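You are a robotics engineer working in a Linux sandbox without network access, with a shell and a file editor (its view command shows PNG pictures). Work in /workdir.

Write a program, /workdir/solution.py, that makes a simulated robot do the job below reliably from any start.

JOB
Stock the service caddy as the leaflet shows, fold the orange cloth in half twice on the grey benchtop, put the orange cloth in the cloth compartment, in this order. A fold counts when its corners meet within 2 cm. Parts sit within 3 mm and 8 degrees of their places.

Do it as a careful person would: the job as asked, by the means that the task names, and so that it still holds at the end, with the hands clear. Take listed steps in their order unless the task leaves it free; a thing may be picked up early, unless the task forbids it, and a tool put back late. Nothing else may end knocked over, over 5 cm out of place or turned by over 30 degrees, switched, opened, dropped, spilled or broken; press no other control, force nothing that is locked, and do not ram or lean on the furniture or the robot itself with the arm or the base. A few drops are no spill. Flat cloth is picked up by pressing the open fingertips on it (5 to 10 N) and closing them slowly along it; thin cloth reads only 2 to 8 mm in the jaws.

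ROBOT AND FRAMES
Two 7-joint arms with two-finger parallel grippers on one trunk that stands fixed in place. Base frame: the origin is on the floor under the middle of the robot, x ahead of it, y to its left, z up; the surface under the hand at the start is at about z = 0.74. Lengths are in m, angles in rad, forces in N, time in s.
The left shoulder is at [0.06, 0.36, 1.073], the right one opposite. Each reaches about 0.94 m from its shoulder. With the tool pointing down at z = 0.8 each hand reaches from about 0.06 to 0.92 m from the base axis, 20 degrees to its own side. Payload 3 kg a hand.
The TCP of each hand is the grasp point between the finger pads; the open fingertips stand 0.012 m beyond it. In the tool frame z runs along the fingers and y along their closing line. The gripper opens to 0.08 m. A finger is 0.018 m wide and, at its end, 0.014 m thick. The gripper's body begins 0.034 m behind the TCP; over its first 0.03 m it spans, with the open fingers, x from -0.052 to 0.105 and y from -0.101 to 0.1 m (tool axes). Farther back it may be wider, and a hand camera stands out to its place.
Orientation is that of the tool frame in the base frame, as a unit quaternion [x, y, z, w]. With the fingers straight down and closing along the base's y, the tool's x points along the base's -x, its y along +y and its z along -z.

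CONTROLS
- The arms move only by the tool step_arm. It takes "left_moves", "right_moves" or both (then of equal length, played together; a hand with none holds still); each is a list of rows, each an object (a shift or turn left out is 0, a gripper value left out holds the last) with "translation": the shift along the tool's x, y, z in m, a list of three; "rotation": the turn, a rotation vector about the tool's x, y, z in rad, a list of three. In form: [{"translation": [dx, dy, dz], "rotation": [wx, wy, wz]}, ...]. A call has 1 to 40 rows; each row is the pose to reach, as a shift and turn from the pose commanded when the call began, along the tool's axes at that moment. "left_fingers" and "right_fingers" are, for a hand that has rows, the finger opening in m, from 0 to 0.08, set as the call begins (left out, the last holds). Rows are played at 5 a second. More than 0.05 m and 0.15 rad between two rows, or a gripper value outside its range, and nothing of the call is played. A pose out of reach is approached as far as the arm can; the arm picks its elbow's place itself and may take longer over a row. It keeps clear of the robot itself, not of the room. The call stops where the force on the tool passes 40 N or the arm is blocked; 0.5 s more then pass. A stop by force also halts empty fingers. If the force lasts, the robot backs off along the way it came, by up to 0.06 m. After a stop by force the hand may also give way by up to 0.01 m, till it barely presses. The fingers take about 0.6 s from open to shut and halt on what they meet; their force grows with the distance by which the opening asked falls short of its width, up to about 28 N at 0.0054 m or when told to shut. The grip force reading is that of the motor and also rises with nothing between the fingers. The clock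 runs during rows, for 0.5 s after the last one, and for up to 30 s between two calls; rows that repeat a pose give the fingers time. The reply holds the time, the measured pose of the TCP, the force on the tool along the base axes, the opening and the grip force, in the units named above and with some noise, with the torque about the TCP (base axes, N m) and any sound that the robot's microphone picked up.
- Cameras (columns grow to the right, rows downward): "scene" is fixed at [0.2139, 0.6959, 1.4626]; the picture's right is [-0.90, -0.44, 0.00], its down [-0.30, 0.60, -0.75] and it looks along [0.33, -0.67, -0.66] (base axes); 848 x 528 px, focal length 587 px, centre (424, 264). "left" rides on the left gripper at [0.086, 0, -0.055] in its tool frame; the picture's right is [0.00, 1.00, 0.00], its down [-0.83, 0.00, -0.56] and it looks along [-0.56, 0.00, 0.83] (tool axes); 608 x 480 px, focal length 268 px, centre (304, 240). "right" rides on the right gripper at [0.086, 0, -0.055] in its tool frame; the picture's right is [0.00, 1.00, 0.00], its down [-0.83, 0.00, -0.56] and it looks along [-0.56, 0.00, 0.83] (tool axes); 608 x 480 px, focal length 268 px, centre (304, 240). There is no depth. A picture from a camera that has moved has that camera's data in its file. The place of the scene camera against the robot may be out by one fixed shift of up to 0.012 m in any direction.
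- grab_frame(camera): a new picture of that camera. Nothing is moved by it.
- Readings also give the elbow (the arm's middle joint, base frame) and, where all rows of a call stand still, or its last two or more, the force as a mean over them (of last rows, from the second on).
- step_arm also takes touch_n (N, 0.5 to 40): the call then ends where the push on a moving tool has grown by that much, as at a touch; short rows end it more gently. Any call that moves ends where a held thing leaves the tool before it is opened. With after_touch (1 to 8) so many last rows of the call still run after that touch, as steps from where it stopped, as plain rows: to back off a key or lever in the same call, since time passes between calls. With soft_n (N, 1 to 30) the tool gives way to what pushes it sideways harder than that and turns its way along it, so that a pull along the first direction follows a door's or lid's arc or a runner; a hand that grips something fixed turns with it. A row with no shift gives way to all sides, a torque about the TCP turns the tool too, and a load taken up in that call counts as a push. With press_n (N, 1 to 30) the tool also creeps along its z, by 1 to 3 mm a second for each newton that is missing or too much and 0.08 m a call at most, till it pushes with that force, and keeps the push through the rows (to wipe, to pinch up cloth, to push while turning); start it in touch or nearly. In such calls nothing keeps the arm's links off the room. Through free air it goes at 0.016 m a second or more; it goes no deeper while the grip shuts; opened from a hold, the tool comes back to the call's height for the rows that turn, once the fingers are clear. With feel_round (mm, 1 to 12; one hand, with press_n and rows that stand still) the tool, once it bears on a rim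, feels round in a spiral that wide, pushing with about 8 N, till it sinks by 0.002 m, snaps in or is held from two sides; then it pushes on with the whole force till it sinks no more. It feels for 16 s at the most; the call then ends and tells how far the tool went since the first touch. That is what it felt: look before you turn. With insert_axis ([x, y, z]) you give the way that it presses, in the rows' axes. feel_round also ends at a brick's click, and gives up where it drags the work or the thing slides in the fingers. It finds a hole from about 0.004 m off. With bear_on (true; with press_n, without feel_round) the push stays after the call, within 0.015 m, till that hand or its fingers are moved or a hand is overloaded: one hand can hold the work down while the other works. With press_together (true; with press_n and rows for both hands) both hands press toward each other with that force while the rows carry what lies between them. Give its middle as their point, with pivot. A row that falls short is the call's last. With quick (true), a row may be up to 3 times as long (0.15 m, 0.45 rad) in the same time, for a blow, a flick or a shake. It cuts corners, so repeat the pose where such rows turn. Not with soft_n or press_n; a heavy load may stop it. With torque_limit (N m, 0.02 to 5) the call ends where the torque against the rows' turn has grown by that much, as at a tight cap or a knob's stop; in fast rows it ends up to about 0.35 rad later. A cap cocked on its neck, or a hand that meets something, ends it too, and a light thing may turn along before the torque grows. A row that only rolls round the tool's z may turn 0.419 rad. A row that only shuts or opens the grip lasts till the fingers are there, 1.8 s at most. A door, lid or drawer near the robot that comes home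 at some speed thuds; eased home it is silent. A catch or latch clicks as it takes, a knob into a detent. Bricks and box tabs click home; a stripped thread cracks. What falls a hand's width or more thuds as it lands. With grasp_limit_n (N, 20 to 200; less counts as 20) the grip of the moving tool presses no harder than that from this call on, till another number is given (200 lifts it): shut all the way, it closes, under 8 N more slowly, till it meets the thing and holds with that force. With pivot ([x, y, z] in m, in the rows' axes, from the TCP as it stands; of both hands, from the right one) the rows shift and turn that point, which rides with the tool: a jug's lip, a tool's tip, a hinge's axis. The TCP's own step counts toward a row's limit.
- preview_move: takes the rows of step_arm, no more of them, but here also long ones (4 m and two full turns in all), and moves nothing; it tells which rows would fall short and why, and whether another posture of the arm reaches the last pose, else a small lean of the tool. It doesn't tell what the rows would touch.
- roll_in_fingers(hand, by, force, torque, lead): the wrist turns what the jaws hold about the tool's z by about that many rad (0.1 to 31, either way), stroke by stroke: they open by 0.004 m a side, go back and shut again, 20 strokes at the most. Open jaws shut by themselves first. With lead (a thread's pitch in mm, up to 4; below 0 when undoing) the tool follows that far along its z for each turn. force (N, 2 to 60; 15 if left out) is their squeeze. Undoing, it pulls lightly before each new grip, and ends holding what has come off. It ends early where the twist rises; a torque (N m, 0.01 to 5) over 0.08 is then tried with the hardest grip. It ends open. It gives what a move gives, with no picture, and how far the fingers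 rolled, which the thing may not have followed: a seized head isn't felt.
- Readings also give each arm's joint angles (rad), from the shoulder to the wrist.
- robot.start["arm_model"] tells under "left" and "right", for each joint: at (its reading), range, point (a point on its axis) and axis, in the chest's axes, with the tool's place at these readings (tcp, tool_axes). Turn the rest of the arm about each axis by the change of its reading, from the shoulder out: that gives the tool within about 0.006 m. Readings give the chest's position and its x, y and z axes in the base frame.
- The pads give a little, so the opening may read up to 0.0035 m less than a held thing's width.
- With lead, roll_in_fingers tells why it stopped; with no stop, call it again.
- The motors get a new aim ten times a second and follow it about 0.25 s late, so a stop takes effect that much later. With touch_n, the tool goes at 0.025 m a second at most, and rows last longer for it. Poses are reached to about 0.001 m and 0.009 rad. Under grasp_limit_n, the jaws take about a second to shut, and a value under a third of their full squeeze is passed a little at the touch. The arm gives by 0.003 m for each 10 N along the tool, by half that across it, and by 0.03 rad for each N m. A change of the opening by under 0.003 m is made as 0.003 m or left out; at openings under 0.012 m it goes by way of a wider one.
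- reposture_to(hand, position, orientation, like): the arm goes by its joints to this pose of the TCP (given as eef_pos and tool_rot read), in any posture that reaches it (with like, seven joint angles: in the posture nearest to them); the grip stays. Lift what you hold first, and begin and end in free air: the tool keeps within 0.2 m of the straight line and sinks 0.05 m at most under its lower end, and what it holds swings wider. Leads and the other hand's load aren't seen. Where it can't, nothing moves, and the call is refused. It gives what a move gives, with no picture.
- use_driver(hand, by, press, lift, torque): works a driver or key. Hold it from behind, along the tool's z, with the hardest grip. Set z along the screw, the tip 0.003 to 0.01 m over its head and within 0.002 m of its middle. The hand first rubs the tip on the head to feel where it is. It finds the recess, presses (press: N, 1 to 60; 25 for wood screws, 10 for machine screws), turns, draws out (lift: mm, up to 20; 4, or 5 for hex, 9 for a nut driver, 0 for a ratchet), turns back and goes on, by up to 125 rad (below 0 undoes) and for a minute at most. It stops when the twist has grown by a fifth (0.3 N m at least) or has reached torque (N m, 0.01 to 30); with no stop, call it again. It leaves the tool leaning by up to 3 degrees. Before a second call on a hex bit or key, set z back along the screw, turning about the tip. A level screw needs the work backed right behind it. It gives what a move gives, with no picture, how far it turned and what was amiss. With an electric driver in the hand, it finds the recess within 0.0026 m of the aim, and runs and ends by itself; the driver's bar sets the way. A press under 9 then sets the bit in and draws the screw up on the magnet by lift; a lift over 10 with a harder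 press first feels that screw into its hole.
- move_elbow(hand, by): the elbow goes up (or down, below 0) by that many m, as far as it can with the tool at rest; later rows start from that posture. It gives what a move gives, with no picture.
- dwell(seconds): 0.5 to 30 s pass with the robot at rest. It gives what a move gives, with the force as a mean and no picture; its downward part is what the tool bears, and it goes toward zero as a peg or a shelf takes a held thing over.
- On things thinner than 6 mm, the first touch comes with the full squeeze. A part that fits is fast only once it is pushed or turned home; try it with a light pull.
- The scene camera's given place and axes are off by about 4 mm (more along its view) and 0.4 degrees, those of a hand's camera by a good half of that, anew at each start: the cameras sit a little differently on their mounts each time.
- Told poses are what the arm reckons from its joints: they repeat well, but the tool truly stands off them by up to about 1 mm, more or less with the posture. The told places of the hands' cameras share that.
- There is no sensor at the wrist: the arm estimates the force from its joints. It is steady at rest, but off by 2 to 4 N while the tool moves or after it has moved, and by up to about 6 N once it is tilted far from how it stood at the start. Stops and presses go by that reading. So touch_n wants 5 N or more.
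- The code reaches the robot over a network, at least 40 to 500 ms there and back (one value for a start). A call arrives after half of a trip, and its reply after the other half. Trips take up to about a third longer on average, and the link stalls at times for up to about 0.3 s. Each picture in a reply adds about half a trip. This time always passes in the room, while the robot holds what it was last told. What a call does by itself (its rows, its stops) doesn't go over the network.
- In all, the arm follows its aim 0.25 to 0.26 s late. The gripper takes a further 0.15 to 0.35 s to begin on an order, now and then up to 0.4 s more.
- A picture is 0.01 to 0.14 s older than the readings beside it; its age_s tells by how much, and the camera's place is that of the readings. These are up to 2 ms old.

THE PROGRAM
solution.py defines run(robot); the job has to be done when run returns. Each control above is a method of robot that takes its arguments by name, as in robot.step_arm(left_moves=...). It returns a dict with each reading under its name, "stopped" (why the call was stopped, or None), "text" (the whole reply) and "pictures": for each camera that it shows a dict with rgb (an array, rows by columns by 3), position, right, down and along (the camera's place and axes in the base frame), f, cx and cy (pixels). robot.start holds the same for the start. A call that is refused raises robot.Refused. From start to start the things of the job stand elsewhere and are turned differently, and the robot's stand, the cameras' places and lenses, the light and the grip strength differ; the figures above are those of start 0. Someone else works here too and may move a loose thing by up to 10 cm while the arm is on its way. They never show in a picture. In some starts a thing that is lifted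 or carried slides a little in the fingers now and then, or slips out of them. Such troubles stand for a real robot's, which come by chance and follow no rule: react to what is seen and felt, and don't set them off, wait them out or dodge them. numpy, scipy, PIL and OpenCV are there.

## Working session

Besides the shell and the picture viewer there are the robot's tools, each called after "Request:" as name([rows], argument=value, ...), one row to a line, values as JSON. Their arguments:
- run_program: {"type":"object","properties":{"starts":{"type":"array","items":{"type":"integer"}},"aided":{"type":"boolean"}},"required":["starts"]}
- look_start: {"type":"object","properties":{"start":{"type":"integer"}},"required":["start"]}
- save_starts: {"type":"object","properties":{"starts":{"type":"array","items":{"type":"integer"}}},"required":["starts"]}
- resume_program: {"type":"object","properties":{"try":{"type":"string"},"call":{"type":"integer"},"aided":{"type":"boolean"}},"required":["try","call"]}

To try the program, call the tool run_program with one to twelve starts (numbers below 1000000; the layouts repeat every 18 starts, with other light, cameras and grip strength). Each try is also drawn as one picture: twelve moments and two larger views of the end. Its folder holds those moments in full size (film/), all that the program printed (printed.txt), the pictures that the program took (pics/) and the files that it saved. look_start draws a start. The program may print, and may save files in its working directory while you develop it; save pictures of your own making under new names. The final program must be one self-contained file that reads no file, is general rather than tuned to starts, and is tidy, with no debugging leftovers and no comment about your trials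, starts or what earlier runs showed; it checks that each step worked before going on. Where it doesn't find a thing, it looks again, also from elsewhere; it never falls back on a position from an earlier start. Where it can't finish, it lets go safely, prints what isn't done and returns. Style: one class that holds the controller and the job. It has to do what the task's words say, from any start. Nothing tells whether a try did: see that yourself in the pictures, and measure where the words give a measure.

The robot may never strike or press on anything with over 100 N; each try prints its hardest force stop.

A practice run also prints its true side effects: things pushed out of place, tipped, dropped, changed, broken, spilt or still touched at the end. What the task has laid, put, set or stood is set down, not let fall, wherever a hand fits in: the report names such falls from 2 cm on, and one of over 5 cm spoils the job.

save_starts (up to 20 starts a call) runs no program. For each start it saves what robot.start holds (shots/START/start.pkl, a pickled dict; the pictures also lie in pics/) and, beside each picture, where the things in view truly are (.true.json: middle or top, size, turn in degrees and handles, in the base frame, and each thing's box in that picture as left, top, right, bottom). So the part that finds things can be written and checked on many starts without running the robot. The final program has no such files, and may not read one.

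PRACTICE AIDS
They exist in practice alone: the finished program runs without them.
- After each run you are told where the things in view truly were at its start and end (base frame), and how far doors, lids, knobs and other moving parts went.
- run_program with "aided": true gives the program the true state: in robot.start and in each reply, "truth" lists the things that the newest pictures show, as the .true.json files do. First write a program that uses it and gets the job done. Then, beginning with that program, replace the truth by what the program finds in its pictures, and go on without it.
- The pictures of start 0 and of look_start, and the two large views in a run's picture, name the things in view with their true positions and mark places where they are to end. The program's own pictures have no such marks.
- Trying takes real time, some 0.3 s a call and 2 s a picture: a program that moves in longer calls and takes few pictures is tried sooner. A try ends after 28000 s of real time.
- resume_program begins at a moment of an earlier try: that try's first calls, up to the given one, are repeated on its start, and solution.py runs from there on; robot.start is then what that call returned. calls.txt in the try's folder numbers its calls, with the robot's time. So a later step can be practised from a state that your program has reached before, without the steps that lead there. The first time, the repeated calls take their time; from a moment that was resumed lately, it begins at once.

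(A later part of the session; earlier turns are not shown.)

```bash
cd /workdir; cat src/f_cloth.py
```

```text
    # ------------------------------------------------------------ handling the cloth

    def free_top(self):
        """The corners (near right, far left) of the benchtop between its edges, the leaflet and the caddy."""
        foot = carry(self.leaflet, lattice([0], [-LEAFLET_WIDTH / 2, LEAFLET_WIDTH / 2], [0]))[:, 0].mean()
        right = carry(self.caddy, rectangle(CADDY_SIZE))[:, 1].max()
        near, left, _ = carry(self.bench, [-BENCH_SIZE[0] / 2, BENCH_SIZE[1] / 2, 0])
        return np.array([near, right]), np.array([min(foot, near + 0.42), left])

    def over(self, spot, height=0.0):
        """The TCP's place when the fingertips are this high over a spot of the bench."""
        return np.r_[spot[:2], self.table + FINGERTIP + height]

    def aloof(self, poses):
        """Poses above these, from which the hands come to them and to which they withdraw."""
        aside = 0.08 * (len(poses) - 1)
        return kept_apart({hand: pose_at(self.over(pose[:2] + [0, SIDE[hand] * aside], 0.16), pose[3])
                           for hand, pose in poses.items()})

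    def passable(self, stops, margin=0.005):
        """Whether the hands can go through these poses without coming near the room or each other."""
        for a, b in zip(stops, stops[1:]):
            count = max(steps_between(a[hand], b[hand], 0.03, 0.25) for hand in a)
            tracks = {hand: np.linspace(a[hand], b[hand], count + 1)[1:] for hand in a}
            if any(self.clearance(hand, track, PINCH, "cloth", True) < margin for hand, track in tracks.items()):
                return False
            if len(a) > 1 and any(arms_gap(dict(zip(tracks, poses))) < 0.02 for poses in zip(*tracks.values())):
                return False
        return True

    def follow(self, stops, step=0.04, **options):
        """Take the hands through a list of poses by hand. True if they arrive."""
        return (self.move({hand: [stop[hand] for stop in stops] for hand in stops[0]}, step, **options)
                and all(self.near(hand, pose, 0.008) for hand, pose in stops[-1].items()))

    def outline(self, views, height=0.002):
        """The outline of the orange patch that the views show at a height over the bench; None if there is none."""
        parts = [carry(self.places[thing.name], thing.points) for thing in PARTS if thing.name in self.stocked]
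        self.cloth_views = [without(view, parts) for view in views]
        low, high = self.free_top()
        axes = [np.arange(a, b, 0.001) for a, b in zip(low - [0.02, 0.24], high + [0.1, 0.06])]
        spots = lattice(*axes, [self.table + height])
        shown = np.fmin.reduce([sample(likeness(view, "orange"), pixels(view, spots)) for view in self.cloth_views])
        return traced(shown.reshape(len(axes[0]), -1) > 0.5, spots[0, :2], 0.001)

    def unwind(self, hand):
        """Bring an arm whose shoulder has wound up back to the posture it began in."""
        first = np.array(self.robot.start[hand + "_joint angles"])
        for _ in range(2):
            joints = np.array(self.reading[hand + "_joint angles"])
            if (np.abs(joints - first)[:3] < (1.1, 0.6, 1.1)).all():
                return
            try:
                self.reading = self.robot.reposture_to(hand=hand, position=self.reading[hand + "_eef_pos"],
                                                       orientation=self.reading[hand + "_tool_rot"], like=first.tolist())
            except self.robot.Refused:
                self.raise_elbow(hand)
            self.log("unwound", hand, joints, self.reading[hand + "_joint angles"], self.pose(hand), self.reading["stopped"])

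    def overview(self):
        """Pictures of the free benchtop from both hands."""
        low, high = self.free_top()
        goals = {hand: viewing(np.r_[(low + high) / 2 + [0, SIDE[hand] * 0.16], self.table], 0.36, 0, -0.25) for hand in HANDS}
        risen = {hand: shifted(self.pose(hand), UP * max(0, self.table + 0.17 - self.pose(hand)[2])) for hand in HANDS}
        self.follow([risen, goals], grips={hand: PINCH for hand in HANDS})
        for hand in HANDS:
            if self.pose(hand)[2] > self.table + 0.2:
                self.unwind(hand)
        return [self.look(hand) for hand in HANDS]

    def see_compartment(self):
        """Look down on the caddy. Returns the outline of the cloth there; None if it is not there."""
        middle = carry(self.caddy, np.r_[COMPARTMENT_MIDDLE, 0])
        poses = [at_ease("right", viewing(middle, distance, 0, -0.45)) for distance in (0.26, 0.3, 0.35)]
        view = self.view_from("right", poses)
        if view is None:
            return None
        self.find_sockets(view)
        return self.outline([view], 0.012)

    def see_cloth(self):
        """The outline of the cloth, wherever it lies; None if it is not to be seen."""
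        ring = self.outline(self.overview())
        return self.see_compartment() if ring is None else ring

    def pinch_options(self, hand, spot, yaw):
        """The ways to pinch at a spot that the room allows, the best first: upright and with this yaw."""
        reach, found = spot - SHOULDER[hand][:2], []
        for turn, pitch in itertools.product(np.arange(-8, 8) * math.pi / 8, (0, 0.2, 0.4, 0.55, -0.2, -0.35)):
            pose = tool_pose(hand, tool_place(pose_at(self.over(spot), yaw + turn, pitch)))
            twist = SIDE[hand] * (pose[3] - 0.6 * heading(reach)) + 0.4
            tips = carry(tool_place(pose), np.vstack(fingers(PINCH, np.zeros((1, 3)))))
            if (abs(twist) < 1.9 and self.edge_distance(tips).min() > 0
                    and self.clearance(hand, [pose, shifted(pose, UP * 0.03)], PINCH, "cloth") > 0.008):
                cost = abs(wrap(turn, 0, math.pi)) + 2 * abs(pitch) + 0.3 * abs(twist) + 3 * np.linalg.norm(reach)
                found.append(Bag(hand=hand, pose=pose, cost=cost, balls=hand_balls(hand, pose)))
        return sorted(found, key=lambda option: option.cost)

    def pinch_poses(self, holds):
        """The best poses, by hand, to pinch the cloth at one or two spots; None if there are none."""
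        choices = []
        for hands in itertools.permutations(HANDS, len(holds)):
            if sum(SIDE[hand] * spot[1] for hand, (spot, _) in zip(hands, holds)) > -0.04 or len(holds) == 1:
                choices += itertools.product(*[self.pinch_options(hand, *hold) for hand, hold in zip(hands, holds)])
        choices = (choice for choice in sorted(choices, key=lambda options: sum(option.cost for option in options))
                   if len(choice) == 1 or gap_between(choice[0].balls, choice[1].balls) > ELBOW_ROOM)
        for choice in itertools.islice(choices, 8):
            poses = {option.hand: option.pose for option in choice}
            if self.passable([{hand: self.pose(hand) for hand in poses}, self.aloof(poses), lifted(poses, 0.03)]):
                return poses
        return None

    def pinch(self, poses):
        """Pinch the cloth up with these hands. If one of them misses it, all let go."""
        for hand in set(HANDS) - set(poses):
            self.park(hand)
        taken = self.follow([self.aloof(poses), lifted(poses, 0.03)], grips={hand: PINCH for hand in poses})
        for hand, pose in poses.items():
            taken = taken and (self.gather(hand, pose, PINCH) or self.gather(hand, pose, PINCH + 0.014))
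        if not taken:
            self.release(list(poses))
        return taken

    def holds_cloth(self, hand):
        return 0.0005 < self.opening(hand) < 0.015

    def gather(self, hand, pose, opening):
        """Press the open fingertips on the cloth and close them along it. True if they hold it well."""
        if abs(self.opening(hand) - opening) > 0.005:
            self.move({hand: [shifted(pose, UP * 0.03)]}, 0.015)
            self.grip({hand: opening}, 4)
        self.move({hand: [shifted(pose, UP * 0.003)]}, 0.005, touch_n=10)
        self.grip({hand: opening}, 3, press_n=CLOTH_PRESS)
        self.grip({hand: 0}, 2, press_n=CLOTH_PRESS)
        if self.reading["stopped"]:
            self.grip({hand: 0})
        return self.holds_cloth(hand) and self.opening(hand) > 0.001

    def release(self, hands, opening=PINCH):
        """Open the fingers, high enough for their tips to clear the bench, and withdraw them."""
        poses = {hand: self.pose(hand) for hand in hands}
        sunk = {hand: self.table + 0.002 - carry(tool_place(pose), np.vstack(fingers(opening, PAD)))[:, 2].min()
                for hand, pose in poses.items()}
        self.move({hand: [shifted(pose, UP * max(0, sunk[hand]))] * 4 for hand, pose in poses.items()},
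                  grips={hand: opening for hand in hands})
        low = max(pose[2] for pose in poses.values()) < self.table + 0.12
        self.follow([lifted(poses, 0.025), lifted(poses, 0.05)] + ([self.aloof(poses)] if low else []))

    def lead(self, stops, step=0.025):
        """Take the cloth through a list of poses by hand. True if all these hands arrive with it."""
        return self.follow(stops, step) and all(self.holds_cloth(hand) for hand in stops[0])

    def keep_hold(self):
        """After a mishap, hang the cloth high from the hand that holds it best. Returns that hand, or None."""
        holder = max(filter(self.holds_cloth, HANDS), key=self.opening, default=None)
        for hand in HANDS:
            if hand != holder and self.opening(hand) < 0.015:
                self.release([hand])
        if holder is not None:
            self.park(OTHER[holder])
            pose = self.pose(holder)
            high = at_ease(holder, pose_at(self.over(pose, 0.41), pose[3]))
            self.follow([{holder: shifted(pose, UP * min(0.1, high[2] - pose[2]))}, {holder: high}], 0.025)
        return holder

    def hang(self, hands, bulk, spot, length, yaw=None, slack=0.03):
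        """Peel the held cloth off the bench from over its bulk, till it hangs free over the spot."""
        start = {hand: self.pose(hand) for hand in hands}
        middle = np.mean([pose[:2] for pose in start.values()], axis=0)
        turn = wrap(math.pi / 2 - heading(start["left"] - start["right"])) if len(hands) > 1 else 0.0
        bulk = np.clip(bulk, *[corner + inset for corner, inset in zip(self.free_top(), (0.1, -0.1))])
        course = np.array([np.r_[middle, 0.02, 0], np.r_[(middle + bulk) / 2, 0.3 * length, 0.2],
                           np.r_[(middle + 3 * bulk) / 4, 0.6 * length, 0.5],
                           np.r_[(bulk + spot) / 2, 0.9 * length, 0.8], np.r_[spot, length, 1]])
        stops = [lifted(start, 0.02)]
        for x, y, height, share in subdivided(course, 3):
            poses = {}
            for hand, pose in start.items():
                goal = SIDE[hand] * np.clip(SIDE[hand] * (pose[3] + turn), -2.0, 0.9) if yaw is None else yaw
                offset = carry(place((x, y, 0), share * turn), np.r_[(pose[:2] - middle) * (1 - slack * share), 0])
                poses[hand] = pose_at(self.over(offset, height), pose[3] + share * (goal - pose[3]),
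                                      *pose[4:] * max(0, 1 - 3 * share))
            stops.append(kept_apart(poses))
        return self.lead(stops + stops[-1:] * 6)

    def trail(self, hand, start, way, course):
        """Take the cloth by one hand from a spot this way through a course of (distance, height), and let it go."""
        yaw = -SIDE[hand] * 0.6
        laid = self.lead([{hand: at_ease(hand, pose_at(self.over(start + distance * np.array(way), height), yaw))}
                          for distance, height in course], 0.02)
        self.release([hand])
        return laid

    def take_cloth(self, plans):
        """Pinch the cloth as the first of these plans that the room allows has it. Returns that plan, or None."""
        for plan in plans:
            poses = self.pinch_poses(plan.holds)
            if poses is not None:
                plan.hands = list(poses)
                self.log("PLAN", plan)
                return plan if self.pinch(poses) else None
        return None

    def tip_plans(self, ring, way=(0, 0), inset=0.023):
        """Single spots to pinch: first the tips that are sharp, stick out and lie this way."""
        def merit(tip):
            out = ring[tip[0]] - ring.mean(0)
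            return 3 * np.linalg.norm(out) + 5 * out @ way - 0.5 * max(0.0, tip[1] - 1.6) + 0.1 * self.chance.normal()

        indices = [index for index, _ in sorted(tips_of(ring), key=merit, reverse=True)] + list(range(0, len(ring), 30))
        return [Bag(kind="tip", holds=[tip_hold(ring, index, inset)]) for index in indices]

    def shift_cloth(self):
        """Lift the cloth off whatever it may hide, and heap it up on the freest spot of the bench."""
        ring = self.see_cloth()
        plan = None if ring is None else self.take_cloth(self.tip_plans(ring))
        if plan is None:
            return False
        (hand,), bulk, (low, high) = plan.hands, ring.mean(0), self.free_top()
        spots = block(np.r_[low + 0.13, self.table + 0.02], np.r_[high - [0.1, 0.13], self.table + 0.02], 0.01)
        spot = spots[np.argmax(np.minimum(self.room(spots), np.linalg.norm(spots[:, :2] - bulk, axis=1) - 0.09))]
        if self.hang([hand], bulk, bulk, 0.395, -SIDE[hand] * 0.6) or self.keep_hold():
            start = self.pose(hand)[:2]
            self.trail(hand, start, spot[:2] - start, ((0, 0.45), (1, 0.45), (1, 0.25), (1, 0.05)))
        self.mishap, self.refuted = True, []
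        return True

    # ------------------------------------------------------------ opening the cloth

    def opening_plans(self, ring, done):
        """The ways to get on with the cloth after the steps done, the best first.

        Hung from a tip, the cloth trails a corner. Hung taut between two hands and combed, it
        trails a corner or a whole hem. Once it lies flat from a hem to its middle, it can be folded.
        """
        last, plans = done[-1], []
        openness = signed_area(ring) / CLOTH_SIDE**2
        if last in ("stocking", "mishap") and openness < 0.45:
            return self.tip_plans(ring, self.chance.normal(size=2))
        if last in ("second fold", "stowing"):
            return self.tip_plans(ring, (-1, -1), 0.045)
        hem, (low, high) = near_hem(ring), self.free_top()
        flat = min(0.235, high[0] - low[0] - 0.08) - 0.025 * max(0, done[-3:].count("hem") - 1)
        holds = middle_holds(ring, hem, flat) if hem.neat and openness > 0.6 else None
        if holds is not None:
            plans.append(Bag(kind="middle", hem=hem, holds=holds))
        if hem.whole and last not in HANDS and done[-3:] != ["hem"] * 3:
            holds = hem_holds(hem, 0.034 if openness < 0.55 else HEM_INSET)
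            inward = hem.along * max(0, 0.014 - self.edge_distance(np.r_[holds[0][0], 0]))
            plans.append(Bag(kind="hem", hem=hem, holds=[(holds[0][0] + inward, holds[0][1]), holds[1]]))
        patience = 2 if openness < 0.5 else 5
        if any(step not in ("pair", "hem") for step in done[-patience:]) and done[-3:] != ["hem"] * 3:
            plans += [Bag(kind="pair", holds=[tip_hold(ring, index) for index in pair])
                      for pair in tip_pairs(ring, (0, SIDE[last] / 10) if last in HANDS else (-1, 0))[:8]]
        return plans + self.tip_plans(ring)

    def hanging_spot(self, hand):
        """Where the cloth hangs from this hand before it is drawn across the bench."""
        low, high = self.free_top()
        return np.array([max(0.42, low[0] + 0.15), high[1] - 0.04 if hand == "left" else low[1] + 0.05])

    def draw_out(self, hand):
        """Lay the cloth that hangs from one hand across the bench: its lowest corner trails."""
        return self.trail(hand, self.hanging_spot(hand), (0, -SIDE[hand]), ((0, 0.395),) + DRAW_OUT)

    def abreast(self, middle, width, course):
        """Poses for the hands side by side, through a course of (distance from the near edge, height)."""
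        edge = self.free_top()[0][0]
        yaws = {hand: self.pose(hand)[3] for hand in HANDS}
        return [kept_apart({hand: pose_at(self.over((edge + distance, middle + SIDE[hand] * width / 2), height), yaws[hand])
                            for hand in HANDS}) for distance, height in course]

    def lay_out(self, bulk, widest):
        """Hang the cloth taut between the hands, comb it over the bench's near edge and lay it down."""
        low, high = self.free_top()
        middle = np.clip(0, low[1] + 0.28, high[1] - 0.24)
        if not self.hang(HANDS, bulk, np.array([low[0] + HANGING[0], middle]), HANGING[1]):
            return False
        taut = not self.follow(self.abreast(middle, widest, [HANGING]), 0.005, touch_n=7)
        width = self.pose("left")[1] - self.pose("right")[1] - 0.01 * taut
        self.log("#s%.0f" % (1e3 * width))
        if not all(self.holds_cloth(hand) for hand in HANDS):
            return False
        for end in np.arange(0.3, 0.15, -0.01):
            laying = self.abreast(middle, width, ((0.2, 0.12), (min(0.22, end), 0.12), (min(0.27, end), 0.06), (end, 0.008)))
            if self.passable(laying, 0.02):
                break
        if not self.lead(self.abreast(middle, width, (HANGING,) + COMB) + laying):
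            return False
        self.release(HANDS)
        return True

    def open_cloth(self, ring, done):
        """Work the cloth open by one step, or fold it if it lies flat. Returns the name of that step."""
        plan, bulk = self.take_cloth(self.opening_plans(ring, done)), ring.mean(0)
        if plan is None:
            return "mishap"
        spots, hand = np.array([spot for spot, _ in plan.holds]), plan.hands[0]
        if plan.kind == "middle":
            return "first fold" if self.fold_once(spots.mean(0)) else "mishap"
        if plan.kind == "tip":
            hung = self.hang([hand], bulk, self.hanging_spot(hand), 0.395, -SIDE[hand] * 0.6)
            return hand if hung and self.draw_out(hand) else "mishap"
        widest = math.dist(*spots) + CLOTH_SIDE - plan.hem.width if plan.kind == "hem" else 0.38
        return plan.kind if self.lay_out(bulk, widest) else "mishap"

    # ------------------------------------------------------------ folding and stowing the cloth

    def fold_once(self, bulk):
        """Lift the cloth by its middle, comb its halves together and lay them down by the bench's left edge."""
        low, high = self.free_top()
        middle = high[1] + JUT - CLOTH_SIDE / 2
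        if not (self.hang(HANDS, bulk, np.array([low[0] + COMB_DOUBLED[0][0], middle]), COMB_DOUBLED[0][1], slack=0.01)
                and self.lead(self.abreast(middle, CLOTH_SIDE - 2 * HEM_INSET - 0.004, COMB_DOUBLED), 0.02)):
            return False
        self.release(HANDS)
        return True

    def crosswise(self, start, way, course):
        """Poses for the left hand's fingertips from a spot this way through a course of (distance, height, roll)."""
        return [{"left": backed(pose_at(np.r_[start + distance * way, self.table + height], heading(square_to(way)), 0, roll),
                                FINGERTIP)} for distance, height, roll in course]

    def clamp(self, corners, share=0.5):
        """Clamp all layers of the folded cloth where it stands over the bench's left edge, with the left hand level.

        share is how far along its left side. Returns the spot of the bench's edge, the way into the cloth
        and the length that is clamped; None if it fails.
        """
        end, way = corners[0] + share * (corners[1] - corners[0]), unit(corners[2] - corners[1])
        jut = -self.edge_distance(np.r_[end, 0])
        self.log("#jut %.0f" % (1e3 * jut))
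        if not 0.002 < jut - CLAMP_GAP < 0.034:
            return None
        edge, level = end + jut * way, -math.pi / 2
        approach = self.crosswise(edge, way, ((-0.1, 0.22, -0.8), (-0.065, 0.032, level), (-0.045, 0, level)))
        self.park("right")
        if self.follow(approach, grips={"left": 0.07}):
            for gap in (CLAMP_GAP, CLAMP_GAP + 0.003):
                if not self.follow(self.crosswise(edge, way, [(-gap, 0, level)] * 2), 0.01, touch_n=12):
                    break
                self.grip({"left": 0})
                self.log("#w%.1f" % (1e3 * self.opening("left")))
                if self.holds_cloth("left") and not self.reading["stopped"]:
                    return Bag(end=end, edge=edge, way=way, leaf=jut - gap)
                self.grip({"left": 0.07})
        self.follow(approach[::-1])
        return None

    def clamped_length(self, view):
        """How far the cloth reaches in between the left hand's fingers, as the view shows it beside them."""
        spots = carry(self.tool("left"), lattice([-0.02, -0.016, 0.016, 0.02], [0], FINGERTIP - np.arange(0.0005, 0.04, 0.001)))
        return 0.04 * np.mean(sample(likeness(view, "orange"), pixels(view, spots)) > 0.5)

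    def fold_again(self, corners):
        """Draw the oblong's left half off the bench and turn it over onto the right half. True if it was let go there."""
        hold = self.clamp(corners, TUNE.share)
        if hold is None or not self.lead(self.crosswise(hold.edge, hold.way, DRAG), 0.015):
            return False
        watching = viewing(np.r_[hold.edge + 0.02 * hold.way, self.table], 0.29, math.pi / 2, 0.2)
        self.travel("right", at_ease("right", watching), 0.08)
        distance, height, roll = DRAG[-1]
        missing = 0.025
        for _ in range(4):
            distance -= missing
            if not self.lead(self.crosswise(hold.edge, hold.way, [(distance, height, roll)] * 2), 0.01):
                return False
            view = self.look("right")
            ring = self.outline([view])
            if ring is None:
                return False
            near, far = [corner_of(ring, (x, -1)).tip for x in (-0.7, 0.7)]
            missing = min(0.03, self.edge_distance(np.r_[(near + far) / 2, 0]) + JUT - HALF - 0.002)
            self.log("#j%.0f L%.0f" % (1e3 * (JUT - missing), 1e3 * self.clamped_length(view)))
            if missing < 0.005:
                break
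        self.park("right")
        way = square_to(unit(near - far))
        target = near + math.dist(hold.end, corners[1]) * square_to(way) - self.clamped_length(view) * way
        if not self.lead(self.crosswise(hold.edge, hold.way, [(-0.03, 0.125, -0.4)]) + self.crosswise(target, way, TURN_OVER), 0.02):
            return False
        self.grip({"left": 0.05}, 4)
        pose = self.pose("left")
        self.move({"left": [backed(pose, 0.03), shifted(backed(pose, 0.05), UP * 0.08)]}, 0.02)
        return True

    def hand_over(self, hold):
        """Hang the clamped square from the left hand, and take it by its side with the right. True if that holds it."""
        low, high = self.free_top()
        top = pose_at((max(0.42, low[0] + 0.13), min(0.03, high[1] - 0.2), self.table + 0.27), -math.pi / 2, 0.15)
        if not self.lead(self.crosswise(hold.edge, hold.way, PEEL) + [{"left": top}] * 2, 0.02):
            return False
        side = carry(tool_place(top), [CLAMP_DEPTH - HALF / 2, 0, FINGERTIP - hold.leaf + HALF / 2])
        taking = backed(pose_at(side, math.pi / 2, math.pi / 2 - top[4]), FINGERTIP)
        before = pose_at(backed(taking, 0.1)[:3] + [0, -0.05, 0.03], math.pi / 2, 0.6)
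        if not (self.follow([{"right": before}, {"right": backed(taking, 0.07)}], grips={"right": 0.08})
                and self.follow([{"right": taking}] * 2, 0.015)):
            return False
        self.grip({"right": 0})
        self.log("#w%.1f" % (1e3 * self.opening("right")))
        if not self.holds_cloth("right"):
            return False
        self.grip({"left": 0.05}, 4)
        self.follow([{"left": shifted(top, UP * 0.04)}, {"left": shifted(top, [0, 0.2, 0.08])}])
        return self.lead([{"right": pose_at(taking[:3], math.pi / 2)}] * 3)

    def stow(self, corners):
        """Trail the square over the caddy's wall into the compartment. True if it was let go there."""
        self.see_compartment()
        hold = self.clamp(corners)
        if hold is None or not self.hand_over(hold):
            return False
        poses = [pose_at(self.over(carry(self.caddy, np.r_[np.add(COMPARTMENT_MIDDLE, (0, distance)), 0]), height),
                         heading(self.caddy[:2, 0]), 0, roll) for distance, height, roll in STOW]
        if not self.lead([{"right": at_ease("right", pose)} for pose in poses], 0.02):
            return False
        self.release(["right"], 0.03)
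        return True

    def folded_once(self, ring, lenience):
        """The corners of the cloth if it lies smooth and its halves meet; else None."""
        oblong = oblong_of(ring, CLOTH_SIDE)
        if oblong is None:
            return None
        rough = roughness(self.cloth_views[0], oblong.corners, self.table + 0.003, np.array([0.037, 0.012, 0.012, 0.012]))
        faults = np.abs(np.r_[oblong.excess[::2] / 0.007, oblong.lack[2] / 0.009, oblong.slant / 0.0065, rough / 0.065])
        self.log("#q", faults.round(1).tolist())
        return oblong.corners if faults.max() < lenience else None

    def folded_twice(self, ring, corner, lenience):
        """The corners of the cloth if it lies as a neat square, with its own corners at this one; else None."""
        square = None if ring is None else oblong_of(ring, HALF)
        if square is None:
            return None
        rough = roughness(self.cloth_views[0], square.corners, self.table + 0.006, np.full(4, 0.012))
        faults = np.abs(np.r_[square.excess / 0.011, square.lack[corner] / 0.01, rough / 0.17])
        self.log("#q", faults.round(1).tolist())
        return square.corners if faults.max() < lenience else None

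    def stowed(self, lenience):
        """Whether a look from above shows the cloth as a neat square inside its compartment."""
        ring = self.see_compartment()
        if self.folded_twice(ring, 1, lenience) is None:
            return False
        local = carry(np.linalg.inv(self.caddy), np.c_[ring, np.full(len(ring), self.table)])
        return np.abs(local[:, :2] - COMPARTMENT_MIDDLE).max() < COMPARTMENT_SIZE / 2 + 0.002

    def pack_cloth(self, done=None):
        """Fold the cloth twice and stow it. Where a step has not come out right, the folding begins anew."""
        bench, share = refine(self.overview(), self.bench, bench_outline, (0.003, 0.003, 0, 0, 0, 0.005), (4, 2, 1.5), True)
        if share > 0.5:
            self.bench = bench
        done = done or ["stocking"]
        for _ in range(150):
            ring = self.see_cloth()
            if ring is None:
                raise RuntimeError("the cloth is not to be seen")
            lenience = 1 + 0.08 * max(0, done.count(done[-1]) - 2)
            oblong = self.folded_once(ring, lenience) if done[-1] == "first fold" else None
            square = self.folded_twice(ring, 2, lenience) if done[-1] == "second fold" else None
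            if oblong is not None:
                done.append("second fold" if self.fold_again(oblong) else "mishap")
            elif square is not None:
                done.append("stowing")
                if self.stow(square) and self.stowed(lenience):
                    return
            else:
                done.append(self.open_cloth(ring, done))
            holder = self.keep_hold()
            if holder is not None:
                done.append(holder if self.draw_out(holder) else "mishap")
        raise RuntimeError("the cloth could not be folded and stowed")
```

```bash
cd /workdir; cat src/a_head.py src/b_geom.py
```

```text
"""Stock the service caddy, fold the orange cloth twice and lay it into the cloth compartment.

A tool pose is (x, y, z, yaw, pitch, roll) in the base frame. With all angles 0 the fingers
point down and close along y, and the hand camera is on the robot's side. A positive pitch
leans the fingertips away from the camera. The place of a thing is a 4 x 4 matrix.
"""
import contextlib
import itertools
import math
import re
from types import SimpleNamespace as Bag

import cv2
import numpy as np
from scipy.ndimage import gaussian_filter1d, minimum_filter1d
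from scipy.optimize import least_squares
from scipy.spatial.distance import cdist
from scipy.spatial.transform import Rotation

HANDS = ("left", "right")
OTHER = {"left": "right", "right": "left"}
SIDE = {"left": 1.0, "right": -1.0}
SHOULDER = {"left": np.array([0.06, 0.36, 1.073]), "right": np.array([0.06, -0.36, 1.073])}
UP = np.array([0.0, 0.0, 1.0])
FINGERTIP = 0.012
ELBOW_ROOM = 0.03  # the least gap between the two arms
RIGHTING = 0.44  # the pitch at which a fallen part is taken, so that a quarter turn stands it up

BENCH_HEIGHT = 0.74
BENCH_SIZE = (0.58, 0.835)
WALL = 0.303  # from the middle of the bench
LEAFLET_WIDTH, LEAFLET_DEPTH = 0.42, 0.193
LEAFLET_FOOT, LEAFLET_TOP = (0.0, 0.003), (0.153, 0.265)  # (depth, height) of the sheet's edges
CADDY_SIZE = (0.316, 0.2, 0.024)
CADDY_FLOOR, SOCKET_RIM, SOCKET_WALL = 0.004, 0.0205, 0.0036
COMPARTMENT_MIDDLE, COMPARTMENT_SIZE = (-0.059, 0.0), 0.19
CLOTH_SIDE = 0.291
HALF = 0.144  # its width when it is folded
HEM_INSET = 0.013  # how far from its edges the cloth is pinched
PINCH = 0.04  # the opening with which the fingertips are set on it
CLOTH_PRESS = 6.5
JUT = 0.024  # how far the folded cloth is to stand over the bench's left edge, to be clamped there
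CLAMP_GAP = 0.0065  # between that edge and the fingertips that clamp it
CLAMP_DEPTH = 0.024  # how deep the hanging square is clamped
TUNE = Bag(side=0.016, lack=0.009, share=0.58, diagonal=(0, 0))
# The fingertips' courses as (distance, height), some with the hand's lean as a third number.
DRAW_OUT = ((0.055, 0.36), (0.13, 0.32), (0.3, 0.17), (0.43, 0.03), (0.46, 0.006))  # from where a tip hangs
HANGING = (0.15, 0.32)  # this and the next two from the bench's near edge
COMB = ((-0.025, 0.32), (-0.025, 0.23), (0.01, 0.185), (0.05, 0.14), (0.1, 0.12))
COMB_DOUBLED = ((0.1, 0.18), (-0.025, 0.18), (-0.025, 0.1), (0, 0.08), (0.04, 0.06), (0.1, 0.05), (0.16, 0.04),
                (0.19, 0.025), (0.2, 0.008))
DRAG = ((-0.012, 0.03, -1.3), (-0.04, 0.075, -0.9), (-0.07, 0.1, -0.6))  # this and the next from its left edge
PEEL = ((-0.004, 0.03, -1.3), (0.016, 0.07, -0.8), (0.056, 0.12, -0.3), (0.076, 0.17, 0))
TURN_OVER = ((-0.11, 0.115, -0.1), (-0.06, 0.07, 0.1), (-0.03, 0.04, 0.2), (-0.01, 0.022, 0.3),
             (-0.01, 0.022, 0.3))  # from the place where the clamped end is to lie
STOW = ((0.26, 0.16, 0), (0.24, 0.1, 0.1), (0.15, 0.07, 0.2), (0.03, 0.055, 0.3), (-0.02, 0.04, 0.3),
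        (-0.041, 0.02, 0.3), (-0.04, 0.014, 0.22))  # from the middle of the compartment

LID = 0.010  # tubes and pots have a darker lid; boxes have their label in the upper half
LABEL_FREE = 0.55  # the share of a part's picture that its label leaves to its colour at the least
# Hue (degrees), its tolerance and the least saturation, with the benchtop taken as grey.
COLOURS = {
    "red": (2, 9, 0.40), "brown": (20, 8, 0.28), "orange": (35, 12, 0.42), "yellow": (46.5, 6, 0.45),
    "green": (138, 30, 0.22), "blue": (220, 18, 0.35), "purple": (265, 18, 0.26),
}


def solid(colour, size, bottom, top, bevel=0.0007):
    """An upright prism with blunt edges: a cylinder for one size (diameter), a box for two."""
    def ring(inset):
        if len(size) == 1:
            turn = np.linspace(0, 2 * math.pi, 24, endpoint=False)
            return np.c_[np.cos(turn), np.sin(turn)] * (size[0] / 2 - inset)
        return np.array([[1, 1], [-1, 1], [-1, -1], [1, -1]]) * (np.array(size) / 2 - inset - bevel / 2)

    levels = ((bevel, bottom), (0, bottom + bevel), (0, top - bevel), (bevel, top))
    points = np.vstack([np.c_[ring(inset), np.full(len(ring(0)), z)] for inset, z in levels])
    return Bag(colour=colour, round=len(size) == 1, size=np.resize(size, 2), ring=ring(0),
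               bottom=bottom, top=top, points=points)


def part(name, socket, hold, *solids):
    """A part, its socket's place in the caddy and the height at which it is held."""
    body, key = solids[0], next(s for s in solids if s.colour != "white")
    return Bag(name=name, socket=socket, hold=hold, solids=solids, body=body, key=key, round=body.round,
               bottle=body.round and len(solids) > 1, size=body.size,
               height=solids[-1].top, points=np.vstack([s.points for s in solids]))


# The leaflet's steps, in their order.
PARTS = (
    part("white cleaner bottle", (0.128, 0.0702), 0.050,
         solid("white", [0.028], 0, 0.0613), solid("red", [0.0156], 0.0613, 0.072)),
    part("black battery pack", (0.128, 0.0234), 0.048,
         solid("black", [0.016, 0.030], 0, 0.056), solid("white", [0.007, 0.011], 0.056, 0.0593)),
    part("green screw tube", (0.128, -0.0234), 0.046, solid("green", [0.0218], 0, 0.058)),
    part("brown oil bottle", (0.128, -0.0702), 0.043,
         solid("brown", [0.025], 0, 0.0495), solid("white", [0.0124], 0.0495, 0.060)),
    part("yellow grease pot", (0.066, 0.0702), 0.036, solid("yellow", [0.0309], 0, 0.040)),
    part("purple fuse box", (0.066, 0.0234), 0.037, solid("purple", [0.018, 0.024], 0, 0.040)),
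    part("blue servo tester", (0.066, -0.0234), 0.041,
         solid("blue", [0.017, 0.032], 0, 0.046), solid("black", [0.0097], 0.046, 0.0544)),
    part("red horn box", (0.066, -0.0702), 0.037, solid("red", [0.024, 0.028], 0, 0.042)),
)


# ---------------------------------------------------------------- geometry

def unit(v):
    return v / (np.linalg.norm(v, axis=-1, keepdims=True) + 1e-12)


def wrap(angle, around=0.0, period=2 * math.pi):
    return (angle - around + period / 2) % period - period / 2 + around


def heading(v):
    return math.atan2(v[1], v[0])


def place(origin, turn=(0, 0, 0)):
    """The matrix of a place, from its origin and a rotation vector or a yaw."""
    matrix = np.eye(4)
    matrix[:3, :3] = Rotation.from_rotvec(UP * turn if np.isscalar(turn) else turn).as_matrix()
    matrix[:3, 3] = origin
    return matrix


def carry(matrix, points):
    return np.asarray(points) @ matrix[:3, :3].T + matrix[:3, 3]


def tool_place(pose):
    matrix = place(pose[:3])
    matrix[:3, :3] = Rotation.from_euler("ZYX", [pose[3], -pose[4], pose[5]]).as_matrix() * [-1, 1, -1]
    return matrix


def tool_pose(hand, matrix):
    """The pose of a tool place, with the yaw taken within the wrist's range."""
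    yaw, pitch, roll = Rotation.from_matrix(matrix[:3, :3] * [-1, 1, -1]).as_euler("ZYX")
    middle = heading(matrix[:3, 3] - SHOULDER[hand]) - SIDE[hand] * math.pi / 4
    return np.r_[matrix[:3, 3], wrap(yaw, middle), -pitch, roll]


def pose_at(point, yaw=0.0, pitch=0.0, roll=0.0):
    return np.r_[point, yaw, pitch, roll]


def shifted(pose, by):
    return pose + np.r_[by, 0, 0, 0]


def lifted(poses, by):
    return {hand: shifted(pose, UP * by) for hand, pose in poses.items()}


def backed(pose, distance):
    return shifted(pose, -distance * tool_place(pose)[:3, 2])


def viewing(point, distance, yaw=0.0, pitch=-0.3):
    """The tool pose whose camera has the point in the clear part of its picture."""
    axes = tool_place(pose_at((0, 0, 0), yaw, pitch))[:3, :3]
    camera = np.asarray(point) - distance * axes @ [-0.37, 0, 0.93]
    return pose_at(camera - axes @ [0.086, 0, -0.055], yaw, pitch)


def steps_between(a, b, step, turn=0.13):
    return max(1, math.ceil(max(np.linalg.norm(b[:3] - a[:3]) / step, np.linalg.norm(b[3:] - a[3:]) / turn)))


def subdivided(course, count):
    return np.vstack([np.linspace(a, b, count + 1)[1:] for a, b in zip(course, course[1:])])


def lattice(*axes):
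    return np.stack(np.meshgrid(*axes, indexing="ij"), -1).reshape(-1, len(axes))


def block(low, high, pitch):
    return lattice(*[np.linspace(a, b, math.ceil((b - a) / pitch) + 1) for a, b in zip(low, high)])


def along_ring(ring, pitch, shortest=0.0):
    """Points along the sides of a closed polygon that are long enough, and its direction at each."""
    points, directions = [], []
    for a, b in zip(ring, np.roll(ring, -1, 0)):
        length = np.linalg.norm(b - a)
        count = max(int(length > shortest), round(length / pitch))
        share = (np.arange(count) + 1) / (count + 1)
        points.append(a + share[:, None] * (b - a))
        directions.append(np.tile(unit(b - a), (count, 1)))
    return np.vstack(points), np.vstack(directions)


def rectangle(size, z=0.0):
    return np.c_[np.array([[1, 1], [-1, 1], [-1, -1], [1, -1]]) * np.array(size[:2]) / 2, np.full(4, z)]


def lies(matrix):
    return matrix[2, 2] < 0.7


def end_for_end(thing, matrix):
    return matrix @ place(UP * thing.body.top, (math.pi, 0, 0))


def postures(thing, fallen, step):
    """The ways in which a part can stand, or lie, on the origin."""
    if not fallen:
        return [place((0, 0, 0), yaw) for yaw in np.arange(0, step / 2 if thing.round else 3.1, step)]
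    return [place(UP * thing.size[side] / 2, yaw) @ place((0, 0, 0), (0, math.pi / 2, 0))
            @ place(-UP * thing.height / 2, side * math.pi / 2)
            for side in range(2 - thing.round) for yaw in np.arange(0, 6.2 if len(thing.solids) > 1 else 3.1, step)]


def squared(thing, in_hand):
    """How a part sits in the tool's frame once the closing pads have squared it up."""
    local = in_hand[1, :3] * [1, 1, 0]
    across = in_hand[:3, :3] @ unit(local if thing.round else local * (np.abs(local) == np.abs(local).max()))
    matrix = place((0, 0, 0), np.cross(across, [0, 1, 0])) @ in_hand
    matrix[1, 3] = 0
    return matrix


def solid_distance(shape, matrix, points):
    local = (points - matrix[:3, 3]) @ matrix[:3, :3]
    if shape.round:
        across = np.linalg.norm(local[:, :2], axis=1, keepdims=True) - shape.size[0] / 2
    else:
        across = np.abs(local[:, :2]) - shape.size / 2
    gaps = np.c_[across, np.maximum(local[:, 2] - shape.top, shape.bottom - local[:, 2])]
    return np.linalg.norm(np.maximum(gaps, 0), axis=1) + np.minimum(gaps.max(1), 0)


def caddy_distance(matrix, points):
    """Distance from the caddy, with only the cloth compartment taken as hollow."""
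    local = (points - matrix[:3, 3]) @ matrix[:3, :3]
    outside = (np.abs(local[:, :2]) - np.array(CADDY_SIZE[:2]) / 2).max(1)
    hollow = COMPARTMENT_SIZE / 2 - np.abs(local[:, :2] - COMPARTMENT_MIDDLE).max(1)
    return np.maximum.reduce([outside, hollow, local[:, 2] - CADDY_SIZE[2]])


def leaflet_distance(matrix, points):
    """Distance from the leaflet with its stand, whose origin is the middle of its foot."""
    x, y, z = ((points - matrix[:3, 3]) @ matrix[:3, :3]).T
    slope = unit(np.subtract(LEAFLET_TOP, LEAFLET_FOOT))
    front = np.maximum(z * slope[0] - x * slope[1], -x)
    gaps = np.c_[np.maximum.reduce([front, z - LEAFLET_TOP[1], x - LEAFLET_DEPTH]), np.abs(y) - LEAFLET_WIDTH / 2]
    return np.linalg.norm(np.maximum(gaps, 0), axis=1) + np.minimum(gaps.max(1), 0)


# ---------------------------------------------------------------- the arm's shape

HAND_BODY = np.vstack([
    block((-0.013, -0.096, -0.034), (0.013, 0.096, -0.034), 0.012),
    block((-0.023, -0.102, -0.066), (0.023, 0.102, -0.066), 0.024),
    block((-0.023, -0.102, -0.115), (0.023, 0.102, -0.115), 0.046),
    block((-0.052, -0.017, -0.083), (-0.028, 0.017, -0.043), 0.024),
    block((0.024, -0.016, -0.044), (0.108, 0.016, -0.044), 0.017),
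    block((0.072, -0.016, -0.083), (0.108, 0.016, -0.064), 0.024),
])
PAD = block((-0.009, 0, -0.005), (0.009, 0.0145, FINGERTIP), 0.009)
KNUCKLE = np.vstack([block((-0.010, 0.010, -0.012), (0.010, 0.020, -0.012), 0.01),
                     block((-0.011, 0.010, -0.034), (0.011, 0.027, -0.021), 0.013)])


def fingers(opening, shape):
    one = shape + [0, opening / 2, 0]
    return one, one * [1, -1, 1]


def hand_balls(hand, pose):
    return np.vstack([np.c_[carry(tool_place(pose), HAND_BODY), np.full(len(HAND_BODY), 0.004)], arm_shape(hand, pose)[1]])


def gap_between(balls, others):
    return (cdist(balls[:, :3], others[:, :3]) - balls[:, 3:] - others[:, 3]).min()


def arms_gap(poses):
    return gap_between(*[hand_balls(hand, pose) for hand, pose in poses.items()])


def leaned(pose, turn):
    """The pose, turned about its TCP by a rotation vector."""
    matrix = place(pose[:3], turn)[:3, :3] @ tool_place(pose)[:3, :3]
    yaw, pitch, roll = Rotation.from_matrix(matrix * [-1, 1, -1]).as_euler("ZYX")
    return pose_at(pose[:3], wrap(yaw, pose[3]), -pitch, roll)


def at_ease(hand, pose):
    """The pose, leaned no more than the arm needs far out or close to its shoulder."""
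    outward = unit((pose[:3] - SHOULDER[hand]) * [1, 1, 0])
    for lean in sorted(np.arange(-22, 23) * 0.05, key=abs):
        eased = leaned(pose, lean * np.cross(outward, UP))
        flange = backed(eased, 0.207)[:3] - SHOULDER[hand]
        if math.hypot(*flange[:2]) > 0.33 and arm_shape(hand, shifted(eased, 0.02 * outward))[0]:
            return eased
    return pose


def kept_apart(poses):
    """The hands' poses at ease, and leaned away from each other till there is room between them."""
    if len(poses) == 1:
        return {hand: at_ease(hand, pose) for hand, pose in poses.items()}
    axis = np.cross(UP, unit((poses["left"] - poses["right"])[:3]))
    for lean in np.arange(0, 0.75, 0.05):
        apart = {hand: at_ease(hand, leaned(pose, SIDE[hand] * lean * axis)) for hand, pose in poses.items()}
        if arms_gap(apart) > ELBOW_ROOM:
            break
    return apart


def arm_shape(hand, pose):
    """Whether the arm reaches the pose with its elbow up, and balls that cover its wrist."""
    matrix = tool_place(pose)
    axis = matrix[:3, 2]
    flange = pose[:3] - 0.207 * axis
    outward = unit((flange - SHOULDER[hand]) * [1, 1, 0])
    hinge = np.cross(outward, UP)
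    for _ in range(4):
        offset = unit(np.cross(hinge, axis))
        wrist = flange - 0.088 * offset
        span = wrist - SHOULDER[hand]
        length = np.linalg.norm(span)
        outward = unit(span * [1, 1, 0])
        corner = math.acos(np.clip((0.3928**2 + length**2 - 0.3266**2) / (2 * 0.3928 * length), -1, 1))
        slope = math.asin(span[2] / length) - corner - 0.212
        forearm = outward * math.cos(slope) + UP * math.sin(slope)
        bend = np.cross(axis, forearm)
        hinge = unit(bend + 0.3 * max(0.0, 1 - np.linalg.norm(bend) / 0.5) * np.cross(outward, UP))
        hinge *= math.copysign(1, hinge @ np.cross(outward, UP) + 0.3)
    flex = math.atan2(bend @ hinge, axis @ forearm)
    twist = wrap(math.atan2(hinge @ matrix[:3, 0], -hinge @ matrix[:3, 1]), pose[3] - heading(outward))
    twist *= SIDE[hand]
    sideways = abs(axis @ np.cross(outward, UP))
    reached = 0.215 < length < 0.695 and -3.4 < twist < 1.85 and (flex > 0.25 or flex > -0.4 and sideways < 0.08)
    inner = wrist + SIDE[hand] * 0.075 * hinge
    balls = [(pose[:3] - 0.14 * axis, 0.055), (flange, 0.06), (flange - 0.05 * axis, 0.055), (wrist, 0.065),
             (inner, 0.06), (inner - 0.1 * forearm, 0.06), (wrist - 0.22 * forearm, 0.075)]
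    return reached, np.array([np.r_[centre, radius] for centre, radius in balls])
```

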